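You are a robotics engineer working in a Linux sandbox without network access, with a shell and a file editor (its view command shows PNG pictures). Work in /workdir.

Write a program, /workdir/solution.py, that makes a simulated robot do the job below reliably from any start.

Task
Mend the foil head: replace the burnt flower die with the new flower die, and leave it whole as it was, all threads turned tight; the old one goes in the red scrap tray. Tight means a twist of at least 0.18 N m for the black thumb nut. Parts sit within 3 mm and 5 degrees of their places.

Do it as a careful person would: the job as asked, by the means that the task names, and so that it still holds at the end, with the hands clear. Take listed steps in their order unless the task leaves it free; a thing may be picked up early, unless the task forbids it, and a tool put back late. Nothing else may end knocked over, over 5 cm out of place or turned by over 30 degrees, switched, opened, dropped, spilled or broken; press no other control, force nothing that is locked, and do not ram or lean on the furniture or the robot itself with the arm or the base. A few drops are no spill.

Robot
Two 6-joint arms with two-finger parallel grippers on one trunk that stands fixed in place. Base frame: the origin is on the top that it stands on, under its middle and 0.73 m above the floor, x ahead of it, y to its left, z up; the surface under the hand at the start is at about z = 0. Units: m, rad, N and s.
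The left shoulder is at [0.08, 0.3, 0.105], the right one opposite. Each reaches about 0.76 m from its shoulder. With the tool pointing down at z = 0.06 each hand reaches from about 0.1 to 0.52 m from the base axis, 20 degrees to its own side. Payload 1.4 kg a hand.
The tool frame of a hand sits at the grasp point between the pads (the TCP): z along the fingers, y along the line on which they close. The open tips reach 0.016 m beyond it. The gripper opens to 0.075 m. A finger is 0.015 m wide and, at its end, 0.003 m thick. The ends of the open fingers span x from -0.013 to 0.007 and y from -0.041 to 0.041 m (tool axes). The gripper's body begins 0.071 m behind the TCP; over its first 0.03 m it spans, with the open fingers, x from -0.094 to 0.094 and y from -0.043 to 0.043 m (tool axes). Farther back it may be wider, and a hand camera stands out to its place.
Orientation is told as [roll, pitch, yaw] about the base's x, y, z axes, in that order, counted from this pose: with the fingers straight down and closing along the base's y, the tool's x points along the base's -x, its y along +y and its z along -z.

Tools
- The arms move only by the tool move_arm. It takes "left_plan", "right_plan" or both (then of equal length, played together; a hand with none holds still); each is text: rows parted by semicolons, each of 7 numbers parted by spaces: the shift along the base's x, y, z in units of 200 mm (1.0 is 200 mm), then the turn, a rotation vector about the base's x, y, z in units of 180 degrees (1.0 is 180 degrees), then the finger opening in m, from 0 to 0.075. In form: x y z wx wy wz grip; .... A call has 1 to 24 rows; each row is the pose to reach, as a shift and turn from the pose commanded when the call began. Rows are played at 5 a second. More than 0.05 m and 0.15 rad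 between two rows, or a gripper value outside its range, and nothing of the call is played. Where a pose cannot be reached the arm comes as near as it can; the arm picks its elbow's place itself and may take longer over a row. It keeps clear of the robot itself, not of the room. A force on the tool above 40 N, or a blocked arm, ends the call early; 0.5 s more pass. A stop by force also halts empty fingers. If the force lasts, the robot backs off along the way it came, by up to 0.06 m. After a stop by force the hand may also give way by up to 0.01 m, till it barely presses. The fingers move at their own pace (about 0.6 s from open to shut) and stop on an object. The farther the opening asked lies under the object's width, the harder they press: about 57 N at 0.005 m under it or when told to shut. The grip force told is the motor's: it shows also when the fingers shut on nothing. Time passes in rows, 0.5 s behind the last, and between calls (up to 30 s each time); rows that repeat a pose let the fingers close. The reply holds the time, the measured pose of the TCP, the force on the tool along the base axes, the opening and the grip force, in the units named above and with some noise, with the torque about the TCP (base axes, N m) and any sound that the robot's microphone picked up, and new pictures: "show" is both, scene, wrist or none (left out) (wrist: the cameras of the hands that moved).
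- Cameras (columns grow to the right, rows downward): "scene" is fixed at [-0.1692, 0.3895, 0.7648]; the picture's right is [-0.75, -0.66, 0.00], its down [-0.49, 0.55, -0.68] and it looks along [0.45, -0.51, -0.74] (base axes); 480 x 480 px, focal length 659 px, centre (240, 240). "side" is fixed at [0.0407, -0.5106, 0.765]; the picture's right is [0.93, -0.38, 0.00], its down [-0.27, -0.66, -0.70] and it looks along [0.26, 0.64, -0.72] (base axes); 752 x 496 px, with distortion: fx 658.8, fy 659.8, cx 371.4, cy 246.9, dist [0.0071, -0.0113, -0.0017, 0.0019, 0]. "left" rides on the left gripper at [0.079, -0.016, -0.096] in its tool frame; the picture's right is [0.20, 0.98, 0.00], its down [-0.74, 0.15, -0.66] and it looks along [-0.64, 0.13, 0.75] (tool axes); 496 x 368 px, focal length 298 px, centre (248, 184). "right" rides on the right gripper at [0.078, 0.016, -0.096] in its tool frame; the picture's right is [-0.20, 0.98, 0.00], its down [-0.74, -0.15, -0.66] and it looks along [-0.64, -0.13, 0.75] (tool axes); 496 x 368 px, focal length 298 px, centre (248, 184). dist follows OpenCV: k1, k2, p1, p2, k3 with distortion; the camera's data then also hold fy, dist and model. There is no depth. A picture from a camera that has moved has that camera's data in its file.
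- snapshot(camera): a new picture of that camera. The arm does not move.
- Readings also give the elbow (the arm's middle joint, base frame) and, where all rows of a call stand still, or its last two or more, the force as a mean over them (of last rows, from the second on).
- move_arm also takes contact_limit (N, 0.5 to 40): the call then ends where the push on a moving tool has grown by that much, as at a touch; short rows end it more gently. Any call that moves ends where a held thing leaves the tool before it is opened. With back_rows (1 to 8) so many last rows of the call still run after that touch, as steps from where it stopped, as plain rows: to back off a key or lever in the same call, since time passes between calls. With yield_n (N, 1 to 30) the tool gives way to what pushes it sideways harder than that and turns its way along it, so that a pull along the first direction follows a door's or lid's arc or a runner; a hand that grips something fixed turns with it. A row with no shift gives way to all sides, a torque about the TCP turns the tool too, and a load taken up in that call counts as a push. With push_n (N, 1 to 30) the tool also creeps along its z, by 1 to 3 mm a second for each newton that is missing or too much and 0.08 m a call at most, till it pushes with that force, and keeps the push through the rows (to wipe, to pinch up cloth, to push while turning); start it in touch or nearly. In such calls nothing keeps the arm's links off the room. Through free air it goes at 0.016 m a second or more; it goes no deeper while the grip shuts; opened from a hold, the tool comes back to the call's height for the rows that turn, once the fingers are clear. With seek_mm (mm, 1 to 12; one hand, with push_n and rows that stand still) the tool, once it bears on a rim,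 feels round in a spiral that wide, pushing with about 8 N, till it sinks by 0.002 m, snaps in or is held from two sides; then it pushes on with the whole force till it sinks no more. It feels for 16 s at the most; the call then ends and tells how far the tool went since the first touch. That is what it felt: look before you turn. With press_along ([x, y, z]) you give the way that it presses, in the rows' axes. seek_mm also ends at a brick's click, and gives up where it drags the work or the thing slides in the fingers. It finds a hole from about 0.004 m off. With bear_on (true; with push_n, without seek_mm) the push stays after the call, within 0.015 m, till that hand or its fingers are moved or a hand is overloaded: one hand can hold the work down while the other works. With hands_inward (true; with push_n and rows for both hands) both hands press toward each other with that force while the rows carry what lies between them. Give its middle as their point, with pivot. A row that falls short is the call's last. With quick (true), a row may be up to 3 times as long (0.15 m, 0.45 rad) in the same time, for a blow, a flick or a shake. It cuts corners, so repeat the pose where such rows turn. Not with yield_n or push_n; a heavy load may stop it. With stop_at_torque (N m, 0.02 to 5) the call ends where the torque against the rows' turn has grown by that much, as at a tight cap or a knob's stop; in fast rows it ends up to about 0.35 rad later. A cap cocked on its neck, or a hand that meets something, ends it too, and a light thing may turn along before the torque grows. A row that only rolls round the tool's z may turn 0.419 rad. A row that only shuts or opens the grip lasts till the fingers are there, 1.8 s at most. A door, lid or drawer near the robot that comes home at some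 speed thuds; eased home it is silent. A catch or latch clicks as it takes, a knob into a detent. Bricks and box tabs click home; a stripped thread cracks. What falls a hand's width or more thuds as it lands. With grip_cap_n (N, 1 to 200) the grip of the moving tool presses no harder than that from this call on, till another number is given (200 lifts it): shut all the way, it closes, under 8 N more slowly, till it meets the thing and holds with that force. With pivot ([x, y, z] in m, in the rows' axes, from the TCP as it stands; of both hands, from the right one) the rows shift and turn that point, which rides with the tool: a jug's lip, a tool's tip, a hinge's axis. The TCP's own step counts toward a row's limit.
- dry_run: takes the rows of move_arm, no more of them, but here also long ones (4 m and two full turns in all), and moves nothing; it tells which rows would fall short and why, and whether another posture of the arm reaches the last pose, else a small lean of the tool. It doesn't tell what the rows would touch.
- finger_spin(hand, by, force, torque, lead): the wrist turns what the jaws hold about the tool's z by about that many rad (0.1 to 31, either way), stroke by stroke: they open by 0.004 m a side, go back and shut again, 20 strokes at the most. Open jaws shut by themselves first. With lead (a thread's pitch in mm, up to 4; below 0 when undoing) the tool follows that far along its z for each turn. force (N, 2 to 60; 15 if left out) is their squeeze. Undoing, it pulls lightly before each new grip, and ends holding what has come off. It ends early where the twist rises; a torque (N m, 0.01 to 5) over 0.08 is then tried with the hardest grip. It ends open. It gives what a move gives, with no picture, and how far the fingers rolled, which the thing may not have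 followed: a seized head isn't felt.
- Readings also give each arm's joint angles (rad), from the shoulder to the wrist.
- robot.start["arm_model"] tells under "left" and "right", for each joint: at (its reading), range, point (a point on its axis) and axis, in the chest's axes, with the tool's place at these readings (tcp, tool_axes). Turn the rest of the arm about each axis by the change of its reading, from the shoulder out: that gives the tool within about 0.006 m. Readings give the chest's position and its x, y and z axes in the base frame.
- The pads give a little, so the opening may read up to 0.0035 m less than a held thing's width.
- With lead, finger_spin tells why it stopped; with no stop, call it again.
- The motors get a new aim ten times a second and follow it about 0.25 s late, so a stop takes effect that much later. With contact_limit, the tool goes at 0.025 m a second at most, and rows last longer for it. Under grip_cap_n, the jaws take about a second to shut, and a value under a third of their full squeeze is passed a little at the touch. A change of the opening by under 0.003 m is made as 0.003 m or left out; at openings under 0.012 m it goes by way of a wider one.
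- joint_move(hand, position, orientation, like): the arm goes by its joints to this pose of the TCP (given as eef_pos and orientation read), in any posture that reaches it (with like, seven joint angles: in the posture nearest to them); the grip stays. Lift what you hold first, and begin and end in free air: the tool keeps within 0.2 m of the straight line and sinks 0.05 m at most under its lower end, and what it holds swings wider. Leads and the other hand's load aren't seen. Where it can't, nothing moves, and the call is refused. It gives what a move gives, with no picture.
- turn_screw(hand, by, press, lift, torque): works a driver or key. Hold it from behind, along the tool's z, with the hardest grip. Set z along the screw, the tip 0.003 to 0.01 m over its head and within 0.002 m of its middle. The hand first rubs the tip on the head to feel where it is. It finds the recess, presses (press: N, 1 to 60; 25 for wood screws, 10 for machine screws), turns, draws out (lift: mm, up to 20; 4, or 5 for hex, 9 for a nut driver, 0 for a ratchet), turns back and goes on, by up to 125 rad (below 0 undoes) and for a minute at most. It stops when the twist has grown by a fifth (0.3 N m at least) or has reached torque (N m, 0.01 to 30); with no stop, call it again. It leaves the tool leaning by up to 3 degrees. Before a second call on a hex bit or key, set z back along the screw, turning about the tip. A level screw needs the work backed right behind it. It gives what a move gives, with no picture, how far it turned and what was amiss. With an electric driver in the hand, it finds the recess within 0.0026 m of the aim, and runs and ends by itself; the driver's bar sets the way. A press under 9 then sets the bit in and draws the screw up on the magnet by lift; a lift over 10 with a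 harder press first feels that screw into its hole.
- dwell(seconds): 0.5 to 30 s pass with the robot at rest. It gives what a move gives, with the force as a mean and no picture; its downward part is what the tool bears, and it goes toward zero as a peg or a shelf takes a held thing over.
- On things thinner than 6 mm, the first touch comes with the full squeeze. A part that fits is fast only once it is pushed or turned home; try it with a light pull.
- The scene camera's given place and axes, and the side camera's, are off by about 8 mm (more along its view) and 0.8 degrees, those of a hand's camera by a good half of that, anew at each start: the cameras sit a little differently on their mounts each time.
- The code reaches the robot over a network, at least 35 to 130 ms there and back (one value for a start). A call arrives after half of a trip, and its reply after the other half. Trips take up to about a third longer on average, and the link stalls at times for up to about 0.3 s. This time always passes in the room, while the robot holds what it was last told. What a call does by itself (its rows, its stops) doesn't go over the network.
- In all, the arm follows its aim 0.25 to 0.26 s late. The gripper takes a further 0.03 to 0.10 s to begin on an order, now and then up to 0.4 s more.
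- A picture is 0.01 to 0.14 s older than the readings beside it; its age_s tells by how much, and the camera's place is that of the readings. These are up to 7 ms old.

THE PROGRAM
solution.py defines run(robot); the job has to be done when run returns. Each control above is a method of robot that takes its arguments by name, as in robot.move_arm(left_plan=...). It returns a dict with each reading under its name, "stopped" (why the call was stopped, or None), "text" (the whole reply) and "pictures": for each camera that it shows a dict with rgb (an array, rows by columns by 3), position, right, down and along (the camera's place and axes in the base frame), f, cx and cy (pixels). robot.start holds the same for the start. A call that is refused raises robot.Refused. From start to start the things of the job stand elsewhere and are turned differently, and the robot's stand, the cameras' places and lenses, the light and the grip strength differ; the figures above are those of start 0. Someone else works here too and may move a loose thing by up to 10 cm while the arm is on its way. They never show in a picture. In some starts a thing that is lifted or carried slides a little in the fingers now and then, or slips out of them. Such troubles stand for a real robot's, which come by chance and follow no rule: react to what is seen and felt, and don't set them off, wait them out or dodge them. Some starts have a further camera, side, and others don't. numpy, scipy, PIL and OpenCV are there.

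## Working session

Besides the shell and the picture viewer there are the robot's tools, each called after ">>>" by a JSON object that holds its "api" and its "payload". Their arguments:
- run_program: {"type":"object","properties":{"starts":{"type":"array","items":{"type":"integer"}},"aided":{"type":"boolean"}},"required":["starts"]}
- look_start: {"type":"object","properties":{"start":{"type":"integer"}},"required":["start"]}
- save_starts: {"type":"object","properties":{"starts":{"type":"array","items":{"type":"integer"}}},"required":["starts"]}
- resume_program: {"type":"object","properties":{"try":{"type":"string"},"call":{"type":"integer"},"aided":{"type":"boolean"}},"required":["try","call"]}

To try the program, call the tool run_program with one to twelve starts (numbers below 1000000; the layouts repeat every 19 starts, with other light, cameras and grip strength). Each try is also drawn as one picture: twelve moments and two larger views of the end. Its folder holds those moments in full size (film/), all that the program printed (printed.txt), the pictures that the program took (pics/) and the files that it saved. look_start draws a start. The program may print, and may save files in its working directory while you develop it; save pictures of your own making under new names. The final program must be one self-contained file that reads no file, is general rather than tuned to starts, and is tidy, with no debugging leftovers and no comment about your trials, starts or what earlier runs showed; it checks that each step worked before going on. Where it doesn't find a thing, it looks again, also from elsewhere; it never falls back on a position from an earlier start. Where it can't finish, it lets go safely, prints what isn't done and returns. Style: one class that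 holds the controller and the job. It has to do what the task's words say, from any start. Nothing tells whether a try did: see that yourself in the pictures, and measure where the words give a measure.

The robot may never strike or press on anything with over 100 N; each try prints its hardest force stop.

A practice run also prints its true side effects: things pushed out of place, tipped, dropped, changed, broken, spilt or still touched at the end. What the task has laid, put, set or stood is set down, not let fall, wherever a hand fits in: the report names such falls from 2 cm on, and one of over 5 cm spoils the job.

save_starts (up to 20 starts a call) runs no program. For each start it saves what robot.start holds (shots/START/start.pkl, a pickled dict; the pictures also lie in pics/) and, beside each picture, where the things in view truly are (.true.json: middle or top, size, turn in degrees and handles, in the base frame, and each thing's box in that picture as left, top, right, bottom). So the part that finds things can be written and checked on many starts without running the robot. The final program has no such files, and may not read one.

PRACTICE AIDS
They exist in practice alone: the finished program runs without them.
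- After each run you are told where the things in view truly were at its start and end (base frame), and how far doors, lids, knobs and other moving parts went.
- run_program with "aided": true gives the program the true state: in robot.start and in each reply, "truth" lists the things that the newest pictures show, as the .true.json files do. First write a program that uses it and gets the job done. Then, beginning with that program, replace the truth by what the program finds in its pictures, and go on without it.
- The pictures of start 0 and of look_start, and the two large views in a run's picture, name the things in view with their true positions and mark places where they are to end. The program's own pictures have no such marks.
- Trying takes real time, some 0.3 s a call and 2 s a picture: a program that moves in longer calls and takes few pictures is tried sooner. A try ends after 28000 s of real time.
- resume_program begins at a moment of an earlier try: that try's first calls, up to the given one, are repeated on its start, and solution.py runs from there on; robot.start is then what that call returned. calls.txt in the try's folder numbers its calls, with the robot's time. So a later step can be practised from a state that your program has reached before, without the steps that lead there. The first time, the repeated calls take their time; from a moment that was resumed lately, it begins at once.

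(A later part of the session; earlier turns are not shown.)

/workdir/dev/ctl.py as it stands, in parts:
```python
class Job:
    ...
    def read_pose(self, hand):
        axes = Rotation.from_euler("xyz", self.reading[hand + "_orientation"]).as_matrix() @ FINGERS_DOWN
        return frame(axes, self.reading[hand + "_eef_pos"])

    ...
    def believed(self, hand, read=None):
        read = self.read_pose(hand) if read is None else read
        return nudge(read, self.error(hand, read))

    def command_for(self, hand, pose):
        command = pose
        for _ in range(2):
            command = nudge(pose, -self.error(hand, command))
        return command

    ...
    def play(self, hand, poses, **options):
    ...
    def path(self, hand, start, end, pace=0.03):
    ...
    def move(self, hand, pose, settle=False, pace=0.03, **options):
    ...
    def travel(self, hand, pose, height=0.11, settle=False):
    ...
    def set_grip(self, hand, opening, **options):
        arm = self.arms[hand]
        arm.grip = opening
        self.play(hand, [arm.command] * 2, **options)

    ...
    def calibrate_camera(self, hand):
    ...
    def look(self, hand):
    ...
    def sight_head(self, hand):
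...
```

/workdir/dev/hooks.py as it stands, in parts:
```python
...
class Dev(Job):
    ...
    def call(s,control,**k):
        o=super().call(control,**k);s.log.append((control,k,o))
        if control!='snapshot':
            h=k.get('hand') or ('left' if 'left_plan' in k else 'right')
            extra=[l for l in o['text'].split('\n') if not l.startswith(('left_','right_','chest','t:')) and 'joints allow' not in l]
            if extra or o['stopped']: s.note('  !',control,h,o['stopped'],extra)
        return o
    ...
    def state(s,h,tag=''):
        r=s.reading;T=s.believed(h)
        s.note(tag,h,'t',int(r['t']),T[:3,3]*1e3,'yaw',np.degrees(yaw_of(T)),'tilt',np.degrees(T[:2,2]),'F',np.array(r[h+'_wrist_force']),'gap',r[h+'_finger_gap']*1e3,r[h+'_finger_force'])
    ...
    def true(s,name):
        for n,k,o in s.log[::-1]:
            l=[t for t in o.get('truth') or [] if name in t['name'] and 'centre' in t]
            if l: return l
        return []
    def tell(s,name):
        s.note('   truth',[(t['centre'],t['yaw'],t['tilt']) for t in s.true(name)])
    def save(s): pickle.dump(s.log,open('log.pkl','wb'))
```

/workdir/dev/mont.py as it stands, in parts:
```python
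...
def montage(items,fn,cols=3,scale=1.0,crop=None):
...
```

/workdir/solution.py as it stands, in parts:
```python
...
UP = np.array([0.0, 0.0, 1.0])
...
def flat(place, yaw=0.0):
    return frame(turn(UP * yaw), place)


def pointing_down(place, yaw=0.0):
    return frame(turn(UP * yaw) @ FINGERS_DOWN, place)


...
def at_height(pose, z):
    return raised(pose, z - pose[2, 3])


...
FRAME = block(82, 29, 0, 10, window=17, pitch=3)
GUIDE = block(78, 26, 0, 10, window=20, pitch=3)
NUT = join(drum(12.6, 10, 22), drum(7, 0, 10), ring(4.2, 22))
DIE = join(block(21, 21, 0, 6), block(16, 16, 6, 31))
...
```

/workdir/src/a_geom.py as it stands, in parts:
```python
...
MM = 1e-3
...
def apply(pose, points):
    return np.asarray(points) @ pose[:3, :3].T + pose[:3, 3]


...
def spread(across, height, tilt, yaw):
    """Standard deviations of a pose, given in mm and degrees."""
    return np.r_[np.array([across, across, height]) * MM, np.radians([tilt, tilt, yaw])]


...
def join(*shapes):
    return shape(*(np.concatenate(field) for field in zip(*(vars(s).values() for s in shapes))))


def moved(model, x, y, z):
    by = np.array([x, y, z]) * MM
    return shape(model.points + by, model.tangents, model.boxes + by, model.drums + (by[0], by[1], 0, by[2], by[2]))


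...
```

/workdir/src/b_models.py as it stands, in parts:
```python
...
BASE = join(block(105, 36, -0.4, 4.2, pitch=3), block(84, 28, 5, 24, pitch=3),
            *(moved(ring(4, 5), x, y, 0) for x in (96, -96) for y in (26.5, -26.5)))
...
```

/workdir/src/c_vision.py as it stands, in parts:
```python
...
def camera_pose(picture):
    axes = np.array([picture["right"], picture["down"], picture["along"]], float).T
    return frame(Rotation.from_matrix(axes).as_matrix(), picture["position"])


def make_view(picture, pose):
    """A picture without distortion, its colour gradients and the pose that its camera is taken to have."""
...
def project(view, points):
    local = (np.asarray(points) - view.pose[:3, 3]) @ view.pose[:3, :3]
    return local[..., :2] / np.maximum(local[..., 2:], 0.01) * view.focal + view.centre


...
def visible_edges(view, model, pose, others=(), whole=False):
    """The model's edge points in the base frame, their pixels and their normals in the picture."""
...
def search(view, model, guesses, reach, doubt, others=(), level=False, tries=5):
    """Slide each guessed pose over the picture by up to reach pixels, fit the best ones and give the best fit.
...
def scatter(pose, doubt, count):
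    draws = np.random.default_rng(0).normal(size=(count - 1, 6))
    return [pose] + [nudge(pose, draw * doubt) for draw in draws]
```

View /workdir/start0/pics/000_scene.png

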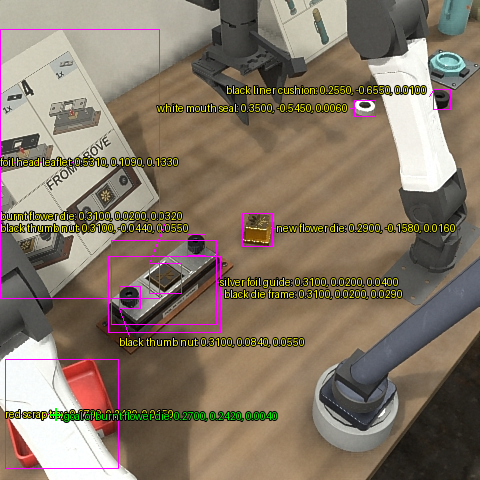

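```bash
cd /workdir && python3 -c "
import json,glob
for n in range(19):
    seen={}
    for f in sorted(glob.glob(f'shots/{n}/pics/*.true.json')):
        d=json.load(open(f))
        L=d if isinstance(d,list) else d.get('things',d)
        for t in L:
            if 'foil head leaflet' in t['name'] or 'guide' in t['name']: seen[t['name']]={k:v for k,v in t.items() if k not in('box','name')}
    print(n,[ (v.get('centre'),v.get('yaw'),v.get('size')) for k,v in seen.items()])
"; cat shots/0/pics/000_scene.true.json | head -c 1500
```

```text
0 [([0.31, 0.02, 0.04], -90.0, [0.156, 0.052, 0.012]), ([0.531, 0.109, 0.133], -82.0, [0.42, 0.193, 0.265])]
1 [([0.31, -0.03, 0.04], -90.0, [0.156, 0.052, 0.012]), ([0.559, -0.083, 0.133], -91.0, [0.42, 0.193, 0.265])]
2 [([0.31, -0.08, 0.04], -90.0, [0.156, 0.052, 0.012]), ([0.545, -0.065, 0.133], -91.0, [0.42, 0.193, 0.265])]
3 [([0.31, -0.08, 0.04], -90.0, [0.156, 0.052, 0.012]), ([0.554, -0.135, 0.133], -95.0, [0.42, 0.193, 0.265])]
4 [([0.31, 0.22, 0.04], -90.0, [0.156, 0.052, 0.012]), ([0.534, 0.117, 0.133], -95.0, [0.42, 0.193, 0.265])]
5 [([0.31, 0.02, 0.04], -90.0, [0.156, 0.052, 0.012]), ([0.543, -0.051, 0.133], -100.0, [0.42, 0.193, 0.265])]
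6 [([0.31, -0.08, 0.04], -90.0, [0.156, 0.052, 0.012]), ([0.545, -0.084, 0.133], -73.0, [0.42, 0.193, 0.265])]
7 [([0.31, 0.02, 0.04], -90.0, [0.156, 0.052, 0.012]), ([0.555, -0.026, 0.133], -88.0, [0.42, 0.193, 0.265])]
8 [([0.26, -0.08, 0.04], -90.0, [0.156, 0.052, 0.012]), ([0.515, 0.001, 0.133], -85.0, [0.42, 0.193, 0.265])]
9 [([0.26, -0.13, 0.04], -90.0, [0.156, 0.052, 0.012]), ([0.552, -0.047, 0.133], -83.0, [0.42, 0.193, 0.265])]
10 [([0.26, 0.02, 0.04], -90.0, [0.156, 0.052, 0.012]), ([0.562, 0.152, 0.133], -92.0, [0.42, 0.193, 0.265])]
11 [([0.31, 0.02, 0.04], -90.0, [0.156, 0.052, 0.012]), ([0.535, 0.132, 0.133], -88.0, [0.42, 0.193, 0.265])]
12 [([0.26, -0.08, 0.04], -90.0, [0.156, 0.052, 0.012]), ([0.561, -0.05, 0.133], -89.0, [0.42, 0.193, 0.265])]
13 [([0.31, 0.07, 0.04], -90.0, [0.156, 0.052, 0.012]), ([0.485, 0.066, 0.133], -90.0, [0.42, 0.193, 0.265])]
14 [([0.26, -0.13, 0.04], -90.0, [0.156, 0.052, 0.012]), ([0.564, -0.03, 0.133], -91.0, [0.42, 0.193, 0.265])]
15 [([0.31, 0.02, 0.04], -90.0, [0.156, 0.052, 0.012]), ([0.5, -0.001, 0.133], -90.0, [0.42, 0.193, 0.265])]
16 [([0.26, 0.02, 0.04], -90.0, [0.156, 0.052, 0.012]), ([0.51, 0.099, 0.133], -101.0, [0.42, 0.193, 0.265])]
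17 [([0.26, -0.03, 0.04], -90.0, [0.156, 0.052, 0.012]), ([0.489, -0.03, 0.133], -105.0, [0.42, 0.193, 0.265])]
18 [([0.26, 0.02, 0.04], -90.0, [0.156, 0.052, 0.012]), ([0.504, -0.093, 0.133], -98.0, [0.42, 0.193, 0.265])]
{"time_s": 0.0, "things": [{"name": "new flower die", "centre": [0.29, -0.158, 0.016], "size": [0.042, 0.042, 0.032], "yaw": -148.0, "tilt": 0, "foot_top_z": [0.0, 0.032], "box": [242, 213, 272, 246]}, {"name": "black die frame", "centre": [0.31, 0.02, 0.029], "size": [0.164, 0.058, 0.01], "yaw": -90.0, "tilt": 0, "foot_top_z": [0.024, 0.034], "box": [108, 256, 220, 332]}, {"name": "silver foil guide", "centre": [0.31, 0.02, 0.04], "size": [0.156, 0.052, 0.012], "yaw": -90.0, "tilt": 0, "foot_top_z": [0.034, 0.046], "box": [111, 240, 216, 324]}, {"name": "black thumb nut", "centre": [0.31, 0.084, 0.055], "size": [0.026, 0.026, 0.022], "yaw": -90.0, "tilt": 0, "foot_top_z": [0.044, 0.066], "box": [119, 286, 140, 308]}, {"name": "black thumb nut", "centre": [0.31, -0.044, 0.055], "size": [0.026, 0.026, 0.022], "yaw": -90.0, "tilt": 0, "foot_top_z": [0.044, 0.066], "box": [187, 234, 205, 255]}, {"name": "burnt flower die", "centre": [0.31, 0.02, 0.032], "size": [0.042, 0.042, 0.032], "yaw": -90.0, "tilt": 0, "foot_top_z": [0.016, 0.048], "box": [149, 263, 181, 293]}, {"name": "scrap", "top": [0.27, 0.242, 0.004], "size": [0.114, 0.094], "yaw": -113.0}, {"name": "red scrap tray", "centre": [0.27, 0.242, 0.015], "size": [0.12, 0.1, 0.03], "yaw": -113.0, "tilt": 0, "foot_top_z": [0.0, 0.03], "box": [5, 359, 118, 468]}, {"name": "foil head leaflet", "centre": [0.531, 0.109, 0.133], "size": [0.42, 0.193, 0.265], "yaw": -82.0, "tilt": 0, "foot_top_z": [0.0, 0.265], "box": [0, 29, 159,
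```

```bash
cd /workdir && python3 - <<'E'
s=open('dev/hooks.py').read()
s=s.replace("'chest','t:'))","'chest','t:','stops so far'))")
open('dev/hooks.py','w').write(s)
E
cat > dev/e5.py <<'E'
def roll(d,h,place,a,b,rise=0,**k):
    n=int(np.ceil(abs(b-a)/0.135))
    return d.play(h,[d.command_for(h,pointing_down(place+UP*rise*i/n,a+(b-a)*i/n)) for i in range(1,n+1)],**k)
def run(robot):
    d=Dev(robot)
    try:
        c=d.true('guide')[0]['centre'];d.head=flat((c[0],c[1],0),np.pi/2)
        for n,m,seat in (('old',DIE,(0,0,16)),('frame',FRAME,(0,0,24)),('guide',GUIDE,(0,0,34)),('nutA',NUT,(-64,0,44)),('nutB',NUT,(64,0,44))):
            d.parts[n]=Record(model=m,seat=seat,where='head')
        h='right'
        d.move(h,pointing_down((.28,-.3,.14)));d.calibrate_camera(h)
        for n,y,spot in (('nutA',-.064,(.2,-.3)),('nutB',.064,(.25,-.3))):
            nut=np.array([c[0],c[1]+y,0]);mid=np.arctan2(nut[1]+.3,nut[0]-.06)
            a,b=mid-1.6,mid+1.6
            d.set_grip(h,.045)
            d.travel(h,pointing_down(nut+(0,0,.11),b),settle=True);d.sight_head(h)
            d.move(h,pointing_down(nut+(0,0,.085),b),settle=True);d.sight_head(h);d.state(h)
            roll(d,h,nut+(0,0,.085),b,mid);d.sight_head(h);d.state(h)
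            roll(d,h,nut+(0,0,.085),mid,a);d.sight_head(h);d.state(h)
            z=.066
            for i in range(20):
                p=nut+(0,0,z)
                d.move(h,pointing_down(p,a),settle=True);d.state(h,'at')
                d.set_grip(h,0.0);d.state(h,'shut')
                roll(d,h,p,a,b);d.state(h,'turned');z0=d.believed(h)[2,3]
                d.move(h,pointing_down(p+(0,0,.01),b));d.state(h,'pulled');d.look(h);d.tell('nut')
                if d.believed(h)[2,3]-z0>.005: break
                d.move(h,pointing_down(p,b))
                d.set_grip(h,.045);d.state(h,'open')
                roll(d,h,p,b,a);d.state(h,'back')
                z=z0-.0003
                z=max(z,.066)
            else: return
            d.move(h,at_height(d.believed(h),.10),pace=.005);d.look(h);d.tell('nut');d.state(h)
            d.parts[n].where='table'
            d.travel(h,pointing_down((*spot,.05),0),settle=True);d.look(h);d.tell('nut');d.state(h)
            d.move(h,pointing_down((*spot,.018),0),pace=.004);d.look(h);d.tell('nut');d.state(h)
            d.arms[h].command=d.read_pose(h)
            d.set_grip(h,.05);d.move(h,at_height(d.believed(h),.06));d.look(h);d.tell('nut')
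    finally: d.save()
E
cat src/[a-d]_*.py dev/ctl.py dev/hooks.py dev/e5.py > solution.py
```

```text
(no output)
```

>>> {"api": "run_program", "payload": {"starts": [2], "aided": true}}

```text
start 2: the program ran to its end; ended at 407 s after 172 calls; force stops 0; side effects: none; picture: runs/007_start2/film.png
truly, at the start (base frame, m): new flower die middle [0.174, -0.173, 0.016], turned -73.0 degrees; black die frame middle [0.31, -0.08, 0.029], turned -90.0 degrees; silver foil guide middle [0.31, -0.08, 0.04], turned -90.0 degrees; black thumb nut middle [0.31, -0.016, 0.055], turned -90.0 degrees; black thumb nut middle [0.31, -0.144, 0.055], turned -90.0 degrees; burnt flower die middle [0.31, -0.08, 0.032], turned -90.0 degrees; scrap top [0.167, 0.102, 0.004], turned -86.0 degrees; foil head leaflet middle [0.545, -0.065, 0.133], turned -91.0 degrees; red scrap tray middle [0.167, 0.102, 0.015], turned -86.0 degrees; white mouth seal middle [0.35, -0.645, 0.006], turned 90.0 degrees; orange shoulder ring middle [0.255, -0.665, 0.007], turned 90.0 degrees
truly, at the end (base frame, m): new flower die middle [0.174, -0.173, 0.016], turned -73.0 degrees; black die frame middle [0.31, -0.08, 0.029], turned -90.0 degrees; silver foil guide middle [0.31, -0.08, 0.04], turned -90.0 degrees; black thumb nut middle [0.31, -0.016, 0.055], turned -90.0 degrees; black thumb nut middle [0.31, -0.144, 0.063], turned -54.0 degrees; burnt flower die middle [0.31, -0.08, 0.032], turned -90.0 degrees; scrap top [0.167, 0.102, 0.004], turned -86.0 degrees; foil head leaflet middle [0.545, -0.065, 0.133], turned -91.0 degrees; red scrap tray middle [0.167, 0.102, 0.015], turned -86.0 degrees
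```

```bash
cd /workdir; head -34 runs/007_start2/notes.txt | cut -c1-170; grep -E "truth|pulled|turned" runs/007_start2/notes.txt | sed -e 's/tilt \[[^]]*\]//; s/(\[0.31, -0.016, 0.055\], -90.0, 0)//' | cut -c1-110 | tail -48
```

```text
2 mount right 0.981 [-14.1 3.2 4.2]
6 head right 0.755 487 [1.4 0.2 -2.2 0.4 -0.7 4.1]
8 head right 0.759 452 [0.4 -0.1 0.2 -0.1 0.0 0.1]
8  right t 15 [310.7 -143.8 86.1] yaw 124 tilt [0.1 0.2] F [0.7 0.4 0.6] gap 44.8 0
10 head right 0.777 877 [0.6 2.1 1.2 0.8 0.6 0.4]
10  right t 19 [308.5 -142.3 86.5] yaw 35.1 tilt [-0.0 1.1] F [-4.1 -2.1 -2.4] gap 44.8 0.1
12 head right 0.823 260 [-2.9 0.7 -0.6 0.2 -0.3 0.4]
12  right t 22 [303.9 -141.6 83.1] yaw -56.7 tilt [-1.3 0.0] F [4.4 4.0 1.2] gap 44.8 0.1
13 at right t 26 [309.7 -144.2 65.1] yaw -59.5 tilt [-0.2 -0.1] F [0.0 0.2 1.0] gap 44.8 0.1
14 shut right t 28 [309.7 -143.9 65.0] yaw -59.5 tilt [-0.2 -0.1] F [-0.5 -0.5 0.1] gap 25.1 53.9
15 turned right t 33 [309.6 -143.7 66.8] yaw 121 tilt [-0.8 -0.2] F [-0.2 2.9 2.2] gap 25.1 54.4
16 pulled right t 34 [308.9 -144.0 67.2] yaw 122 tilt [-1.0 -0.4] F [-0.8 0.1 -4.6] gap 25.1 53.7
17    truth [([0.31, -0.016, 0.055], -90.0, 0), ([0.31, -0.144, 0.056], 92.0, 0)]
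19 open right t 36 [309.4 -143.6 66.7] yaw 122 tilt [-0.9 -0.4] F [2.4 2.4 1.3] gap 44.8 0.1
20 back right t 41 [307.5 -140.0 65.3] yaw -56.9 tilt [-1.2 0.2] F [5.0 3.2 1.1] gap 44.8 0
21 at right t 46 [309.3 -144.6 65.5] yaw -59.8 tilt [-0.2 -0.1] F [-0.4 -0.7 -0.1] gap 44.8 0
22 shut right t 47 [309.8 -144.2 65.7] yaw -59.8 tilt [-0.1 0.0] F [1.1 0.3 0.3] gap 25.1 53.9
23 turned right t 52 [309.3 -143.3 67.5] yaw 121 tilt [-1.0 -0.4] F [2.2 2.7 1.8] gap 25.1 53.4
24 pulled right t 53 [308.7 -143.9 67.7] yaw 122 tilt [-1.4 -0.8] F [-1.7 -0.2 -6.0] gap 25.1 54
25    truth [([0.31, -0.016, 0.055], -90.0, 0), ([0.31, -0.144, 0.056], -86.0, 0)]
27 open right t 55 [309.7 -143.3 66.8] yaw 123 tilt [-1.3 -0.6] F [2.8 2.8 0.4] gap 44.8 0.1
28 back right t 61 [307.7 -139.5 66.7] yaw -56.6 tilt [-1.0 0.2] F [3.4 3.4 0.5] gap 44.8 0.1
29 at right t 65 [310.1 -143.9 68.1] yaw -59.7 tilt [0.1 -0.0] F [1.1 -0.3 -0.2] gap 44.8 0
30 shut right t 66 [309.9 -143.9 68.1] yaw -59.7 tilt [0.1 -0.0] F [1.1 0.9 -0.3] gap 25.1 53.8
31 turned right t 71 [309.8 -143.9 69.4] yaw 121 tilt [-0.7 -0.5] F [1.1 3.8 2.5] gap 25.1 53.9
32 pulled right t 72 [309.1 -144.3 69.7] yaw 122 tilt [-0.8 -0.7] F [-1.3 -0.2 -5.3] gap 25.1 53.5
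33    truth [([0.31, -0.016, 0.055], -90.0, 0), ([0.31, -0.144, 0.057], 97.0, 0)]
35 open right t 74 [310.1 -143.6 69.2] yaw 123 tilt [-0.8 -0.6] F [2.5 2.2 1.1] gap 44.8 0.1
36 back right t 80 [308.0 -140.0 66.2] yaw -56.7 tilt [-1.1 0.1] F [4.3 3.2 0.5] gap 44.8 0
37 at right t 84 [310.0 -143.8 68.5] yaw -59.9 tilt [0.0 0.1] F [0.2 0.1 -0.1] gap 44.8 0.1
38 shut right t 85 [309.7 -143.8 68.5] yaw -59.8 tilt [-0.0 0.0] F [-0.4 -0.2 -0.4] gap 24.7 53.9
39 turned right t 90 [309.6 -143.6 70.4] yaw 121 tilt [-1.2 -0.4] F [1.7 2.5 1.5] gap 24.7 54.1
40 pulled right t 91 [308.9 -144.3 70.7] yaw 122 tilt [-1.4 -0.6] F [-0.9 -0.9 -5.9] gap 24.7 54.1
41    truth [([0.31, -0.016, 0.055], -90.0, 0), ([0.31, -0.144, 0.058], -79.0, 0)]
47 turned right t 110 [309.3 -143.5 72.9] yaw 121  F [0.8 2.4 3.8] gap 24.3 54.3
48 pulled right t 110 [309.0 -144.3 73.2] yaw 123  F [-1.9 -0.7 -4.9] gap 24.3 54.5
49    truth [, ([0.31, -0.144, 0.058], 105.0, 0)]
55 turned right t 129 [309.6 -143.6 73.0] yaw 120  F [0.4 3.5 1.2] gap 24.3 53.9
56 pulled right t 129 [308.9 -144.0 73.2] yaw 122  F [-2.0 -1.0 -3.8] gap 24.3 53.8
57    truth [, ([0.31, -0.144, 0.059], -73.0, 0)]
63 turned right t 148 [309.7 -143.8 74.7] yaw 120  F [1.4 3.3 2.0] gap 24.3 53.9
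64 pulled right t 148 [309.2 -144.2 75.0] yaw 122  F [-0.8 0.3 -5.2] gap 24.3 53.5
65    truth [, ([0.31, -0.144, 0.059], 107.0, 0)]
71 turned right t 167 [310.0 -144.0 76.2] yaw 121  F [1.2 4.0 2.6] gap 24.3 53.9
72 pulled right t 168 [309.2 -144.5 76.5] yaw 122  F [-1.3 -0.1 -5.2] gap 24.3 53.9
73    truth [, ([0.31, -0.144, 0.06], -72.0, 0)]
79 turned right t 186 [309.7 -143.4 77.0] yaw 120  F [-0.2 2.2 1.3] gap 24.3 54.4
80 pulled right t 187 [308.8 -144.1 77.4] yaw 122  F [-1.8 0.2 -5.2] gap 24.3 54.2
81    truth [, ([0.31, -0.144, 0.061], 108.0, 0)]
87 turned right t 205 [309.7 -143.5 78.9] yaw 120  F [0.2 2.4 2.8] gap 24.3 54.4
88 pulled right t 206 [309.1 -144.2 79.3] yaw 122  F [-0.5 1.0 -3.5] gap 24.3 54.2
89    truth [, ([0.31, -0.144, 0.061], -73.0, 0)]
95 turned right t 224 [308.9 -142.7 81.0] yaw 121  F [0.9 2.5 3.5] gap 24.3 53.8
96 pulled right t 225 [308.6 -143.2 81.4] yaw 122  F [-1.0 0.7 -3.5] gap 24.3 53.7
97    truth [, ([0.31, -0.144, 0.062], 108.0, 0)]
103 turned right t 243 [309.8 -143.3 80.7] yaw 121  F [2.4 2.4 1.8] gap 24.3 54.2
104 pulled right t 244 [309.2 -143.9 81.7] yaw 123  F [1.4 1.9 -0.6] gap 24.3 54
105    truth [, ([0.31, -0.144, 0.064], -71.0, 1)]
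111 turned right t 263 [309.5 -143.7 82.2] yaw 121  F [1.8 2.5 2.9] gap 24.3 53.8
112 pulled right t 263 [309.4 -144.3 82.6] yaw 122  F [0.4 0.7 -1.8] gap 24.3 53.7
113    truth [, ([0.31, -0.144, 0.063], 111.0, 1)]
119 turned right t 282 [310.1 -144.0 83.5] yaw 122  F [2.9 3.7 4.2] gap 24.3 54.4
120 pulled right t 283 [309.7 -144.6 84.0] yaw 123  F [-0.4 -0.2 -3.4] gap 24.3 54.3
121    truth [, ([0.31, -0.144, 0.063], -66.0, 1)]
127 turned right t 301 [310.1 -143.3 83.1] yaw 121  F [2.5 3.3 0.9] gap 24.7 54.3
128 pulled right t 302 [309.6 -144.5 84.4] yaw 123  F [0.1 0.3 -3.7] gap 24.7 53.2
129    truth [, ([0.31, -0.144, 0.064], 114.0, 3)]
135 turned right t 320 [309.3 -143.5 85.7] yaw 121  F [1.7 2.3 4.0] gap 24.7 53.9
136 pulled right t 321 [309.3 -144.7 86.1] yaw 123  F [0.3 1.3 -2.6] gap 24.7 54.2
137    truth [, ([0.31, -0.144, 0.063], -64.0, 1)]
143 turned right t 340 [310.0 -143.1 85.7] yaw 121  F [2.9 3.6 1.5] gap 24.7 54.1
144 pulled right t 340 [309.6 -144.0 86.2] yaw 123  F [0.7 0.6 -4.3] gap 24.7 54.1
145    truth [, ([0.31, -0.144, 0.063], 117.0, 2)]
151 turned right t 359 [309.9 -143.8 86.9] yaw 122  F [3.4 3.5 2.6] gap 24.7 54
152 pulled right t 360 [309.3 -144.0 87.3] yaw 123  F [0.3 0.4 -2.9] gap 24.7 53.7
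153    truth [, ([0.31, -0.144, 0.063], -61.0, 0)]
159 turned right t 378 [309.7 -144.0 87.9] yaw 121  F [2.8 3.4 3.3] gap 24.7 53.6
160 pulled right t 379 [309.6 -144.4 88.3] yaw 123  F [1.6 2.4 -2.2] gap 24.7 53.9
161    truth [, ([0.31, -0.144, 0.063], 123.0, 1)]
167 turned right t 398 [310.5 -143.4 87.8] yaw 121  F [2.3 3.5 2.0] gap 24.7 53.7
168 pulled right t 398 [309.7 -144.3 88.5] yaw 123  F [0.0 1.6 -3.6] gap 24.7 54.1
169    truth [, ([0.31, -0.144, 0.063], -54.0, 2)]
```

```bash
cd /workdir && cat > dev/e6.py <<'E'
def roll(d,h,place,a,b,rise=0,**k):
    n=int(np.ceil(abs(b-a)/0.135))
    return d.play(h,[d.command_for(h,pointing_down(place+UP*rise*i/n,a+(b-a)*i/n)) for i in range(1,n+1)],**k)
def lay(d,h,spot,yaw,z,name):
    d.travel(h,pointing_down((*spot,z+.02),yaw),settle=True);d.look(h);d.tell(name);d.state(h,'over')
    d.move(h,pointing_down((*spot,z-.012),yaw),pace=.004);d.look(h);d.tell(name);d.state(h,'down')
    d.move(h,d.believed(h));d.state(h,'relax')
    d.set_grip(h,.075);d.state(h,'open');d.move(h,at_height(d.believed(h),.08));d.look(h);d.tell(name)
def survey(d,h,c):
    for dx,dy,z,yaw in ((0,-.064,.1,np.pi/2),(0,0,.09,np.pi/2),(0,.064,.09,np.pi/2),(0,0,.09,0.)):
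        d.move(h,pointing_down((c[0]+dx,c[1]+dy,z),yaw),settle=True);d.sight_head(h)
def run(robot):
    d=Dev(robot)
    try:
        c=d.true('guide')[0]['centre'];d.head=flat((c[0],c[1],0),np.pi/2)
        for n,m,seat in (('old',DIE,(0,0,16)),('frame',FRAME,(0,0,24)),('guide',GUIDE,(0,0,34)),('nutA',NUT,(-64,0,44)),('nutB',NUT,(64,0,44))):
            d.parts[n]=Record(model=m,seat=seat,where='head')
        h='right'
        d.move(h,pointing_down((.28,-.3,.14)));d.calibrate_camera(h)
        for n,y,spot in (('nutA',-.064,(.2,-.28)),('nutB',.064,(.2,-.36))):
            nut=np.array([c[0],c[1]+y,0]);mid=np.arctan2(nut[1]+.3,nut[0]-.06)
            a,b=mid-1.6,mid+1.6
            d.set_grip(h,.045)
            d.travel(h,pointing_down(nut+(0,0,.11),b),settle=True);d.sight_head(h)
            d.move(h,pointing_down(nut+(0,0,.085),b),settle=True);d.sight_head(h)
            roll(d,h,nut+(0,0,.085),b,mid);d.sight_head(h)
            roll(d,h,nut+(0,0,.085),mid,a);d.sight_head(h)
            for i in range(20):
                p=nut+(0,0,.066+.0006*i)
                d.move(h,pointing_down(p,a),settle=i==0)
                d.set_grip(h,0.0);d.state(h,'shut')
                roll(d,h,p,a,b);z0=d.believed(h)[2,3]
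                if i>9:
                    d.move(h,pointing_down(p+(0,0,.022),b),pace=.006);d.state(h,'pulled');d.look(h);d.tell('nut')
                    if d.believed(h)[2,3]-z0>.006: break
                    d.move(h,pointing_down(p,b))
                d.set_grip(h,.045)
                roll(d,h,p,b,a)
            else: return
            d.move(h,at_height(d.believed(h),.11),pace=.005);d.look(h);d.tell('nut');d.state(h)
            d.parts[n].where='table'
            lay(d,h,spot,0,.022,'nut')
        survey(d,h,c)
        for n,z,spot in (('guide',.034,(.29,-.33)),('frame',.024,(.38,-.33))):
            d.travel(h,pointing_down((c[0],c[1],.085),np.pi/2),settle=True);d.sight_head(h)
            d.move(h,pointing_down((c[0],c[1],z+.0175),np.pi/2),settle=True);d.sight_head(h);d.state(h,'at')
            d.set_grip(h,0.0);d.state(h,'shut');d.look(h);d.tell(n)
            d.move(h,pointing_down((c[0],c[1],z+.0175+.02),np.pi/2),pace=.003);d.state(h,'lift');d.look(h);d.tell(n)
            d.move(h,pointing_down((c[0],c[1],.11),np.pi/2),pace=.005);d.state(h,'lift');d.look(h);d.tell(n)
            d.parts[n].where='table'
            lay(d,h,spot,np.pi/2,.0175,n)
            d.move(h,pointing_down((spot[0],spot[1]-.06,.06),np.pi/2),settle=True);d.look(h)
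            d.move(h,pointing_down((spot[0],spot[1],.05),0),settle=True);d.look(h)
            d.move(h,pointing_down((spot[0],spot[1],.11),0))
            survey(d,h,c)
        n='burnt'
        d.move(h,pointing_down((c[0],c[1],.085),np.pi/2),settle=True);d.sight_head(h)
        d.move(h,pointing_down((c[0],c[1],.046),np.pi/2),settle=True);d.sight_head(h);d.state(h,'at')
        d.set_grip(h,0.0);d.state(h,'shut');d.look(h);d.tell(n)
        d.move(h,pointing_down((c[0],c[1],.11),np.pi/2),pace=.004);d.state(h,'lift');d.look(h);d.tell(n)
        d.parts['old'].where='table'
        lay(d,h,(.22,-.45),0,.03,n)
        d.move(h,at_height(d.believed(h),.11))
        survey(d,h,c)
    finally: d.save()
E
cat src/[a-d]_*.py dev/ctl.py dev/hooks.py dev/e6.py > solution.py
```

```text
(no output)
```

>>> {"api": "run_program", "payload": {"starts": [2], "aided": true}}

```text
start 2: the program ran to its end; ended at 641 s after 288 calls; force stops 0; side effects: none; picture: runs/008_start2/film.png
truly, at the start (base frame, m): new flower die middle [0.174, -0.173, 0.016], turned -73.0 degrees; black die frame middle [0.31, -0.08, 0.029], turned -90.0 degrees; silver foil guide middle [0.31, -0.08, 0.04], turned -90.0 degrees; black thumb nut middle [0.31, -0.016, 0.055], turned -90.0 degrees; black thumb nut middle [0.31, -0.144, 0.055], turned -90.0 degrees; burnt flower die middle [0.31, -0.08, 0.032], turned -90.0 degrees; scrap top [0.167, 0.102, 0.004], turned -86.0 degrees; foil head leaflet middle [0.545, -0.065, 0.133], turned -91.0 degrees; red scrap tray middle [0.167, 0.102, 0.015], turned -86.0 degrees; white mouth seal middle [0.35, -0.645, 0.006], turned 90.0 degrees; orange shoulder ring middle [0.255, -0.665, 0.007], turned 90.0 degrees
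truly, at the end (base frame, m): new flower die middle [0.174, -0.173, 0.016], turned -73.0 degrees; black die frame middle [0.382, -0.328, 0.005], turned -91.0 degrees; silver foil guide middle [0.292, -0.327, 0.006], turned -90.0 degrees; black thumb nut middle [0.207, -0.358, 0.011], turned 136.0 degrees; black thumb nut middle [0.205, -0.276, 0.011], turned -45.0 degrees; burnt flower die middle [0.226, -0.444, 0.016], turned 180.0 degrees; scrap top [0.167, 0.102, 0.004], turned -86.0 degrees; foil head leaflet middle [0.545, -0.065, 0.133], turned -91.0 degrees; red scrap tray middle [0.167, 0.102, 0.015], turned -86.0 degrees
```

```bash
cd /workdir; grep -vE "shut right" runs/008_start2/notes.txt | cut -c1-150 
```

```text
2 mount right 0.981 [-14.1 3.2 4.2]
6 head right 0.755 487 [1.4 0.2 -2.2 0.4 -0.7 4.1]
8 head right 0.756 451 [0.5 -0.1 0.2 -0.2 0.0 0.1]
10 head right 0.773 879 [0.7 2.0 1.3 0.8 0.5 0.5]
12 head right 0.821 267 [-2.9 0.8 -0.5 0.2 -0.2 0.4]
66 pulled right t 175 [310.5 -146.8 73.2] yaw 122 tilt [-1.6 -1.5] F [-3.2 -3.1 -16.1] gap 24.7 54.1
67    truth [([0.31, -0.016, 0.055], -90.0, 0), ([0.31, -0.144, 0.062], 83.0, 0)]
74 pulled right t 192 [310.5 -147.1 74.4] yaw 123 tilt [-1.2 -1.3] F [-3.3 -3.4 -15.6] gap 24.7 53.8
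75    truth [([0.31, -0.016, 0.055], -90.0, 0), ([0.31, -0.144, 0.062], -99.0, 0)]
82 pulled right t 208 [310.4 -147.1 85.1] yaw 122 tilt [-1.3 -1.3] F [0.5 -0.6 -3.3] gap 24.7 54
83    truth [([0.31, -0.016, 0.055], -90.0, 0), ([0.309, -0.145, 0.075], 81.0, 2)]
85    truth [([0.31, -0.016, 0.055], -90.0, 0), ([0.31, -0.143, 0.098], 81.0, 2)]
85  right t 210 [312.1 -146.7 107.8] yaw 122 tilt [-1.6 -1.5] F [-2.6 -1.8 -3.0] gap 24.7 53.8
88    truth [([0.31, -0.016, 0.055], -90.0, 0), ([0.204, -0.277, 0.029], -44.0, 1)]
88 over right t 219 [200.4 -279.5 42.3] yaw 0.242 tilt [-0.5 0.4] F [1.6 -0.3 -0.4] gap 24.3 53.8
89   ! move_arm right None ["right hand out of reach, approached as far as the arm can: row 8 (row 8: the arm would meet the robot's body; short by 0.
90    truth [([0.31, -0.016, 0.055], -90.0, 0), ([0.205, -0.276, 0.011], -45.0, 2)]
90 down right t 221 [202.3 -278.9 24.1] yaw -0.49 tilt [0.6 0.4] F [2.0 0.6 4.4] gap 24.3 54.1
91 relax right t 222 [202.3 -278.9 24.1] yaw -0.49 tilt [0.6 0.4] F [2.1 -0.6 6.2] gap 24.3 54.1
92 open right t 223 [202.1 -279.0 23.8] yaw -0.491 tilt [0.5 0.4] F [0.0 0.1 4.0] gap 74.9 0
94    truth [([0.31, -0.016, 0.055], -90.0, 0), ([0.205, -0.276, 0.011], -45.0, 0)]
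98 head right 0.823 344 [1.5 -1.4 -0.6 0.0 -0.4 -0.2]
100 head right 0.743 353 [-0.3 0.2 -0.6 0.1 -0.3 -0.1]
102 head right 0.804 375 [1.5 0.7 0.7 0.7 0.7 0.4]
104 head right 0.734 689 [-0.5 -1.0 -0.0 0.4 0.1 0.3]
158 pulled right t 398 [310.8 -18.9 68.9] yaw 139 tilt [-1.4 -2.1] F [-4.9 -8.2 -16.7] gap 24.3 54.1
159    truth [([0.31, -0.016, 0.062], 94.0, 0), ([0.205, -0.276, 0.011], -45.0, 0)]
166 pulled right t 415 [313.1 -18.2 83.0] yaw 139 tilt [-0.6 -2.2] F [0.1 0.4 -3.2] gap 24.3 53.7
167    truth [([0.311, -0.015, 0.075], -86.0, 1), ([0.205, -0.276, 0.011], -45.0, 0)]
169    truth [([0.312, -0.014, 0.105], -86.0, 0), ([0.205, -0.276, 0.011], -45.0, 0)]
169  right t 416 [314.7 -17.8 111.4] yaw 139 tilt [-0.6 -2.2] F [-3.8 -5.9 -3.3] gap 24.3 54.2
170   ! move_arm right None ["right hand out of reach, approached as far as the arm can: row 23 (row 23: the arm would meet the robot's body; short by
171    truth [([0.207, -0.358, 0.061], 136.0, 2), ([0.205, -0.276, 0.011], -45.0, 0)]
171 over right t 422 [199.9 -360.9 68.4] yaw 1.15 tilt [-0.3 -0.2] F [-0.2 0.2 2.3] gap 24.3 54
172   ! move_arm right None ["right hand out of reach, approached as far as the arm can: row 1 (row 1: the arm would meet the robot's body; short by 0
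173    truth [([0.207, -0.358, 0.06], 136.0, 2), ([0.205, -0.276, 0.011], -45.0, 0)]
173 down right t 422 [200.7 -361.0 67.7] yaw 1.2 tilt [-0.1 -0.4] F [0.8 1.0 2.4] gap 24.3 53.8
174 relax right t 423 [200.6 -361.0 67.6] yaw 1.2 tilt [-0.1 -0.4] F [0.2 -0.1 1.1] gap 24.3 54.4
175 open right t 425 [200.6 -360.7 67.5] yaw 0.975 tilt [-0.1 -0.4] F [-0.7 -0.2 1.7] gap 74.9 0.1
177    truth [([0.207, -0.358, 0.011], 136.0, 0), ([0.205, -0.276, 0.011], -45.0, 0)]
180 head right 0.736 637 [0.5 -0.3 0.1 0.1 0.4 -0.4]
182 head right 0.787 369 [0.2 0.1 -0.6 0.3 0.3 -0.1]
184 head right 0.682 158 [0.7 -0.0 -1.0 -0.2 0.0 -0.3]
187 head right 0.728 603 [1.5 -1.9 -0.5 0.2 0.0 -0.6]
190 head right 0.787 370 [-0.1 -0.2 -0.4 0.3 0.1 -0.0]
192 head right 0.747 362 [0.4 -1.2 -0.5 0.3 0.0 -0.1]
192 at right t 461 [310.5 -80.9 51.5] yaw 90 tilt [0.1 -0.1] F [0.2 0.0 0.0] gap 74.9 0.1
194    truth [([0.31, -0.08, 0.04], -90.0, 0)]
195 lift right t 465 [309.2 -81.4 61.6] yaw 89.9 tilt [-0.5 -0.5] F [-1.3 -1.5 -4.3] gap 51.7 54.1
196    truth [([0.31, -0.081, 0.05], -90.0, 1)]
197 lift right t 467 [310.6 -79.6 95.5] yaw 89.9 tilt [-0.9 -0.8] F [-1.3 -1.4 -4.8] gap 51.7 53.9
198    truth [([0.311, -0.079, 0.083], -90.0, 1)]
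201    truth [([0.288, -0.325, 0.023], -90.0, 1)]
201 over right t 474 [287.8 -327.5 35.3] yaw 90.1 tilt [-0.7 0.7] F [1.2 0.3 -1.9] gap 51.7 54
203    truth [([0.292, -0.327, 0.007], -90.0, 1)]
203 down right t 477 [291.7 -330.6 18.0] yaw 89.9 tilt [0.7 -0.1] F [-0.9 1.6 7.8] gap 51.7 53.9
204 relax right t 477 [291.8 -330.7 18.5] yaw 89.9 tilt [0.7 -0.1] F [-1.3 1.5 0.1] gap 51.7 54
205 open right t 479 [292.0 -330.3 18.7] yaw 90 tilt [0.7 -0.2] F [1.1 0.3 -0.2] gap 74.5 0.1
207    truth [([0.292, -0.327, 0.006], -90.0, 0)]
216 head right 0.763 444 [-0.5 -0.2 -0.4 0.3 -0.0 0.0]
218 head right 0.832 270 [0.0 -0.3 -0.5 0.2 0.1 0.2]
220 head right 0.756 122 [-0.6 0.0 0.1 -0.4 -0.4 -0.2]
223 head right 0.737 468 [0.1 -0.8 -0.2 0.2 -0.3 -0.2]
226 head right 0.818 273 [0.1 -0.3 -0.3 0.2 0.0 0.1]
228 head right 0.829 269 [-0.5 -0.6 0.2 0.1 -0.3 0.0]
228 at right t 529 [309.8 -79.9 42.1] yaw 90.2 tilt [0.2 0.2] F [0.6 0.8 -0.4] gap 74.5 0.1
230    truth [([0.31, -0.08, 0.029], -90.0, 0)]
231 lift right t 532 [308.7 -80.8 51.8] yaw 90.1 tilt [-0.4 -0.5] F [-0.6 -1.1 -5.0] gap 57.8 54.1
232    truth [([0.31, -0.08, 0.038], -90.0, 1)]
233 lift right t 535 [309.6 -80.3 93.7] yaw 90.1 tilt [-1.3 -1.3] F [-0.1 0.3 -5.4] gap 57.8 53.2
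234    truth [([0.31, -0.08, 0.079], -90.0, 2)]
237    truth [([0.378, -0.326, 0.02], -91.0, 2)]
237 over right t 542 [377.6 -328.6 33.0] yaw 89.8 tilt [-0.9 0.7] F [-0.2 0.5 -2.7] gap 57.8 53.7
239    truth [([0.382, -0.328, 0.007], -91.0, 1)]
239 down right t 544 [381.6 -329.5 18.8] yaw 89.8 tilt [0.7 0.2] F [0.0 0.8 2.6] gap 57.8 53.9
240 relax right t 545 [381.7 -329.5 19.3] yaw 89.9 tilt [0.8 0.2] F [-0.2 -0.1 -3.0] gap 57.8 53.7
241 open right t 546 [381.8 -329.6 19.4] yaw 89.9 tilt [0.8 0.2] F [1.0 0.2 -1.1] gap 74.5 0
243    truth [([0.382, -0.328, 0.005], -91.0, 0)]
252 head right 0.692 445 [-0.7 -0.4 -0.1 0.2 -0.3 -0.1]
254 head right 0.554 323 [-2.0 -0.7 0.2 0.7 -1.5 -0.1]
256 head right 0.639 160 [1.9 -2.2 -0.3 1.4 1.1 0.1]
259 head right 0.741 412 [0.3 0.0 0.2 -0.1 -0.0 -0.2]
262 head right 0.561 318 [-0.8 0.1 -0.1 0.5 -0.6 0.0]
264 head right 0.684 259 [0.4 -0.0 0.0 -0.1 0.0 -0.1]
264 at right t 597 [308.6 -81.3 43.9] yaw 89.9 tilt [-0.3 -0.4] F [1.2 0.9 -0.8] gap 74.5 0.1
266    truth [([0.31, -0.08, 0.032], -90.0, 0)]
267 lift right t 602 [311.3 -79.7 94.4] yaw 89.9 tilt [-1.0 -1.1] F [-1.4 -0.8 -5.7] gap 31.5 53.8
268    truth [([0.312, -0.078, 0.081], -90.0, 1)]
271    truth [([0.224, -0.443, 0.034], 180.0, 1)]
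271 over right t 610 [220.8 -447.6 47.2] yaw 0.0962 tilt [-0.0 0.3] F [1.9 -1.0 -2.8] gap 31.5 53.7
273    truth [([0.226, -0.444, 0.017], 180.0, 2)]
273 down right t 613 [222.2 -449.2 29.6] yaw 0.0838 tilt [0.8 -0.3] F [0.4 2.2 4.0] gap 31.5 54.1
274 relax right t 614 [222.1 -448.8 30.1] yaw 0.0846 tilt [0.8 -0.2] F [1.4 0.6 -2.3] gap 31.5 54.7
275 open right t 615 [222.2 -448.9 30.1] yaw 0.0829 tilt [0.8 -0.3] F [1.0 -0.5 -2.2] gap 74.5 0.1
277    truth [([0.226, -0.444, 0.016], 180.0, 0)]
281 head right 0.672 348 [1.3 -0.4 -0.8 0.2 0.7 -0.0]
283 head right 0.635 229 [0.0 -4.6 -0.9 1.9 -0.3 -0.0]
285 head right 0.662 148 [1.2 0.6 -0.9 0.2 0.6 0.1]
288 head right 0.778 334 [0.0 -0.3 -0.2 0.0 0.2 -0.0]
```

```bash
cd /workdir && python3 dev/mont.py runs/008_start2 180,182,187,216,218,223,252,254,259,281,283,288 3 1
```

```text
(no output)
```

View /tmp/m.png

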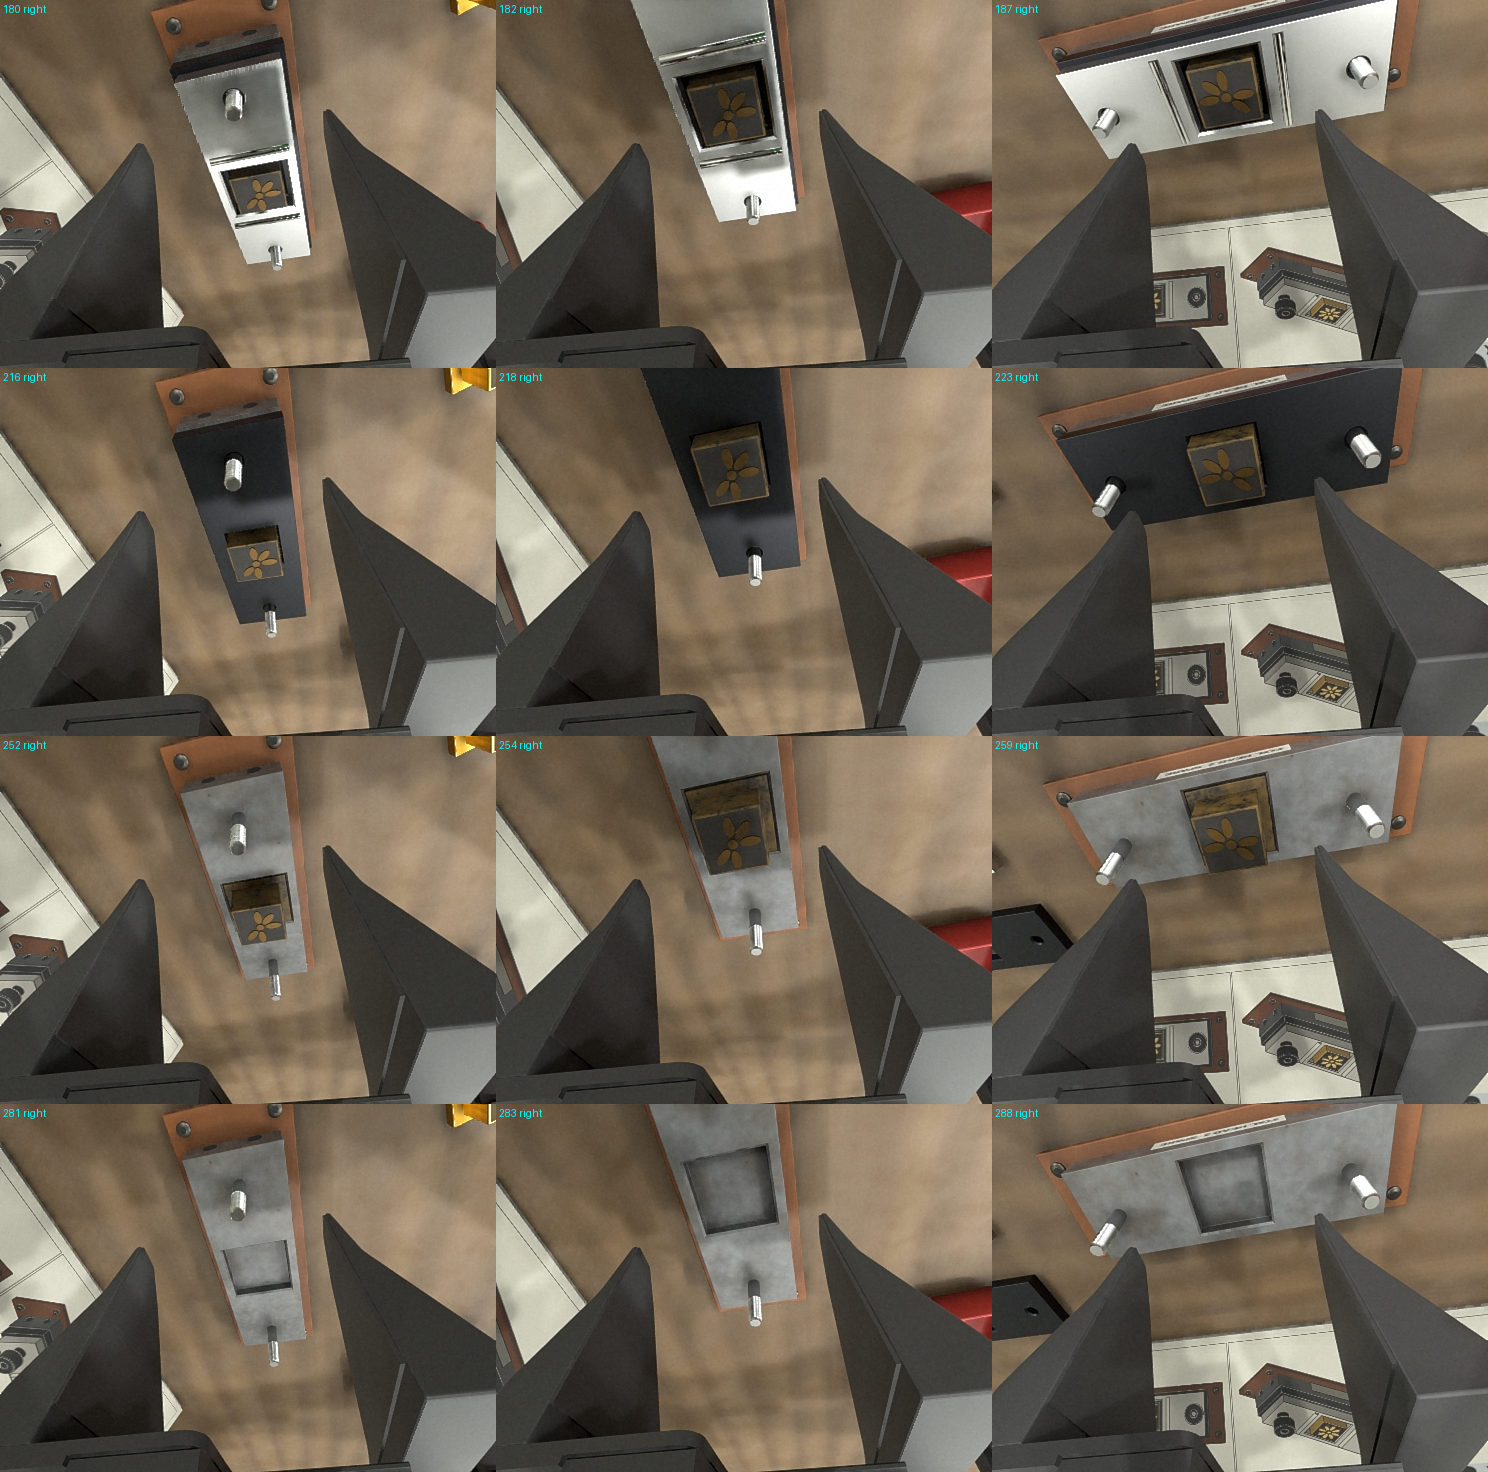

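```bash
cd /workdir && cat > dev/lib.py <<'E'
import glob,pickle,sys
for f in sorted(glob.glob('/workdir/src/[a-d]_*.py')): exec(open(f).read())
sys.path.insert(0,'/workdir/dev')
from mont import montage
def load(run): return pickle.load(open(f'/workdir/runs/{run}/log.pkl','rb'))
def pic(log,i): return list(log[i][2]['pictures'].items())[0]
def draw(view,items,sc=2,gamma=.7):
    im=cv2.resize((255*(view.rgb/255.)**gamma).astype(np.uint8),None,fx=sc,fy=sc,interpolation=cv2.INTER_CUBIC)
    for j,(m,T) in enumerate(items):
        _,uv,_=visible_edges(view,m,T,[it for i,it in enumerate(items) if i!=j])
        for u,v in (uv+.5)*sc-.5: cv2.circle(im,(int(round(u*4)),int(round(v*4))),3,[(0,255,0),(255,0,255),(0,255,255)][j%3],-1,cv2.LINE_AA,2)
    return im
def rect(view,T,origin,ex,ey,w,h,res=8,gamma=.6,grid=5):
    u,v=np.meshgrid((np.arange(int(w*res))+.5)/res-w/2,h/2-(np.arange(int(h*res))+.5)/res)
    P=(np.array(origin,float)+u[...,None]*ex+v[...,None]*ey)*MM
    px=project(view,apply(T,P)).astype(np.float32)
    im=cv2.remap((255*(view.rgb/255.)**gamma).astype(np.uint8),px,None,cv2.INTER_CUBIC)
    for a in range(-200,200,grid):
        for b in range(-200,200,grid):
            cv2.circle(im,(int((a+w/2)*res),int((h/2-b)*res)),2 if a%10==0 and b%10==0 else 1,(0,255,0) if (a or b) else (255,0,0),-1)
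    return im
E
cat > /tmp/t.py <<'E'
exec(open('/workdir/dev/lib.py').read())
log=load('008_start2');H=flat((.31,-.08,0),np.pi/2)
X,Y,Z=np.eye(3)
def get(i,parts):
    c,p=pic(log,i);v=make_view(p,camera_pose(p))
    m=join(BASE,*parts)
    f=search(v,m,scatter(H,spread(0,7,2.3,3),60),60,spread(20,20,5,5));print(i,f.match,f.count)
    return v,f.pose
F=moved(FRAME,0,0,24);G=moved(GUIDE,0,0,34);D=moved(DIE,0,0,16)
out=[]
v,T=get(288,[]);out+=[('pocket z24',rect(v,T,(0,0,24),X,Y,60,60)),('stud',rect(v,T,(64,0,44),X,Z,60,60))]
v,T=get(259,[D]);out+=[('die in pocket z24',rect(v,T,(0,0,24),X,Y,60,60))]
v,T=get(223,[D,F]);out+=[('frame z34',rect(v,T,(0,0,34),X,Y,60,60)),('frame hole',rect(v,T,(64,0,34),X,Y,60,60)),('die top 47',rect(v,T,(0,0,47),X,Y,60,60))]
v,T=get(187,[D,F,G]);out+=[('guide z44',rect(v,T,(0,0,44),X,Y,60,60)),('guide hole',rect(v,T,(64,0,44),X,Y,60,60))]
v,T=get(281,[]);out+=[('stud',rect(v,T,(-64,0,44),Y,Z,60,60))]
montage(out,'/tmp/m.png',3)
E
python3 /tmp/t.py
```

```text
288 0.5785143294168261 362
259 0.5300266168850131 425
223 0.72507098408152 483
187 0.72448040403187 617
281 0.5410872811680474 489
```

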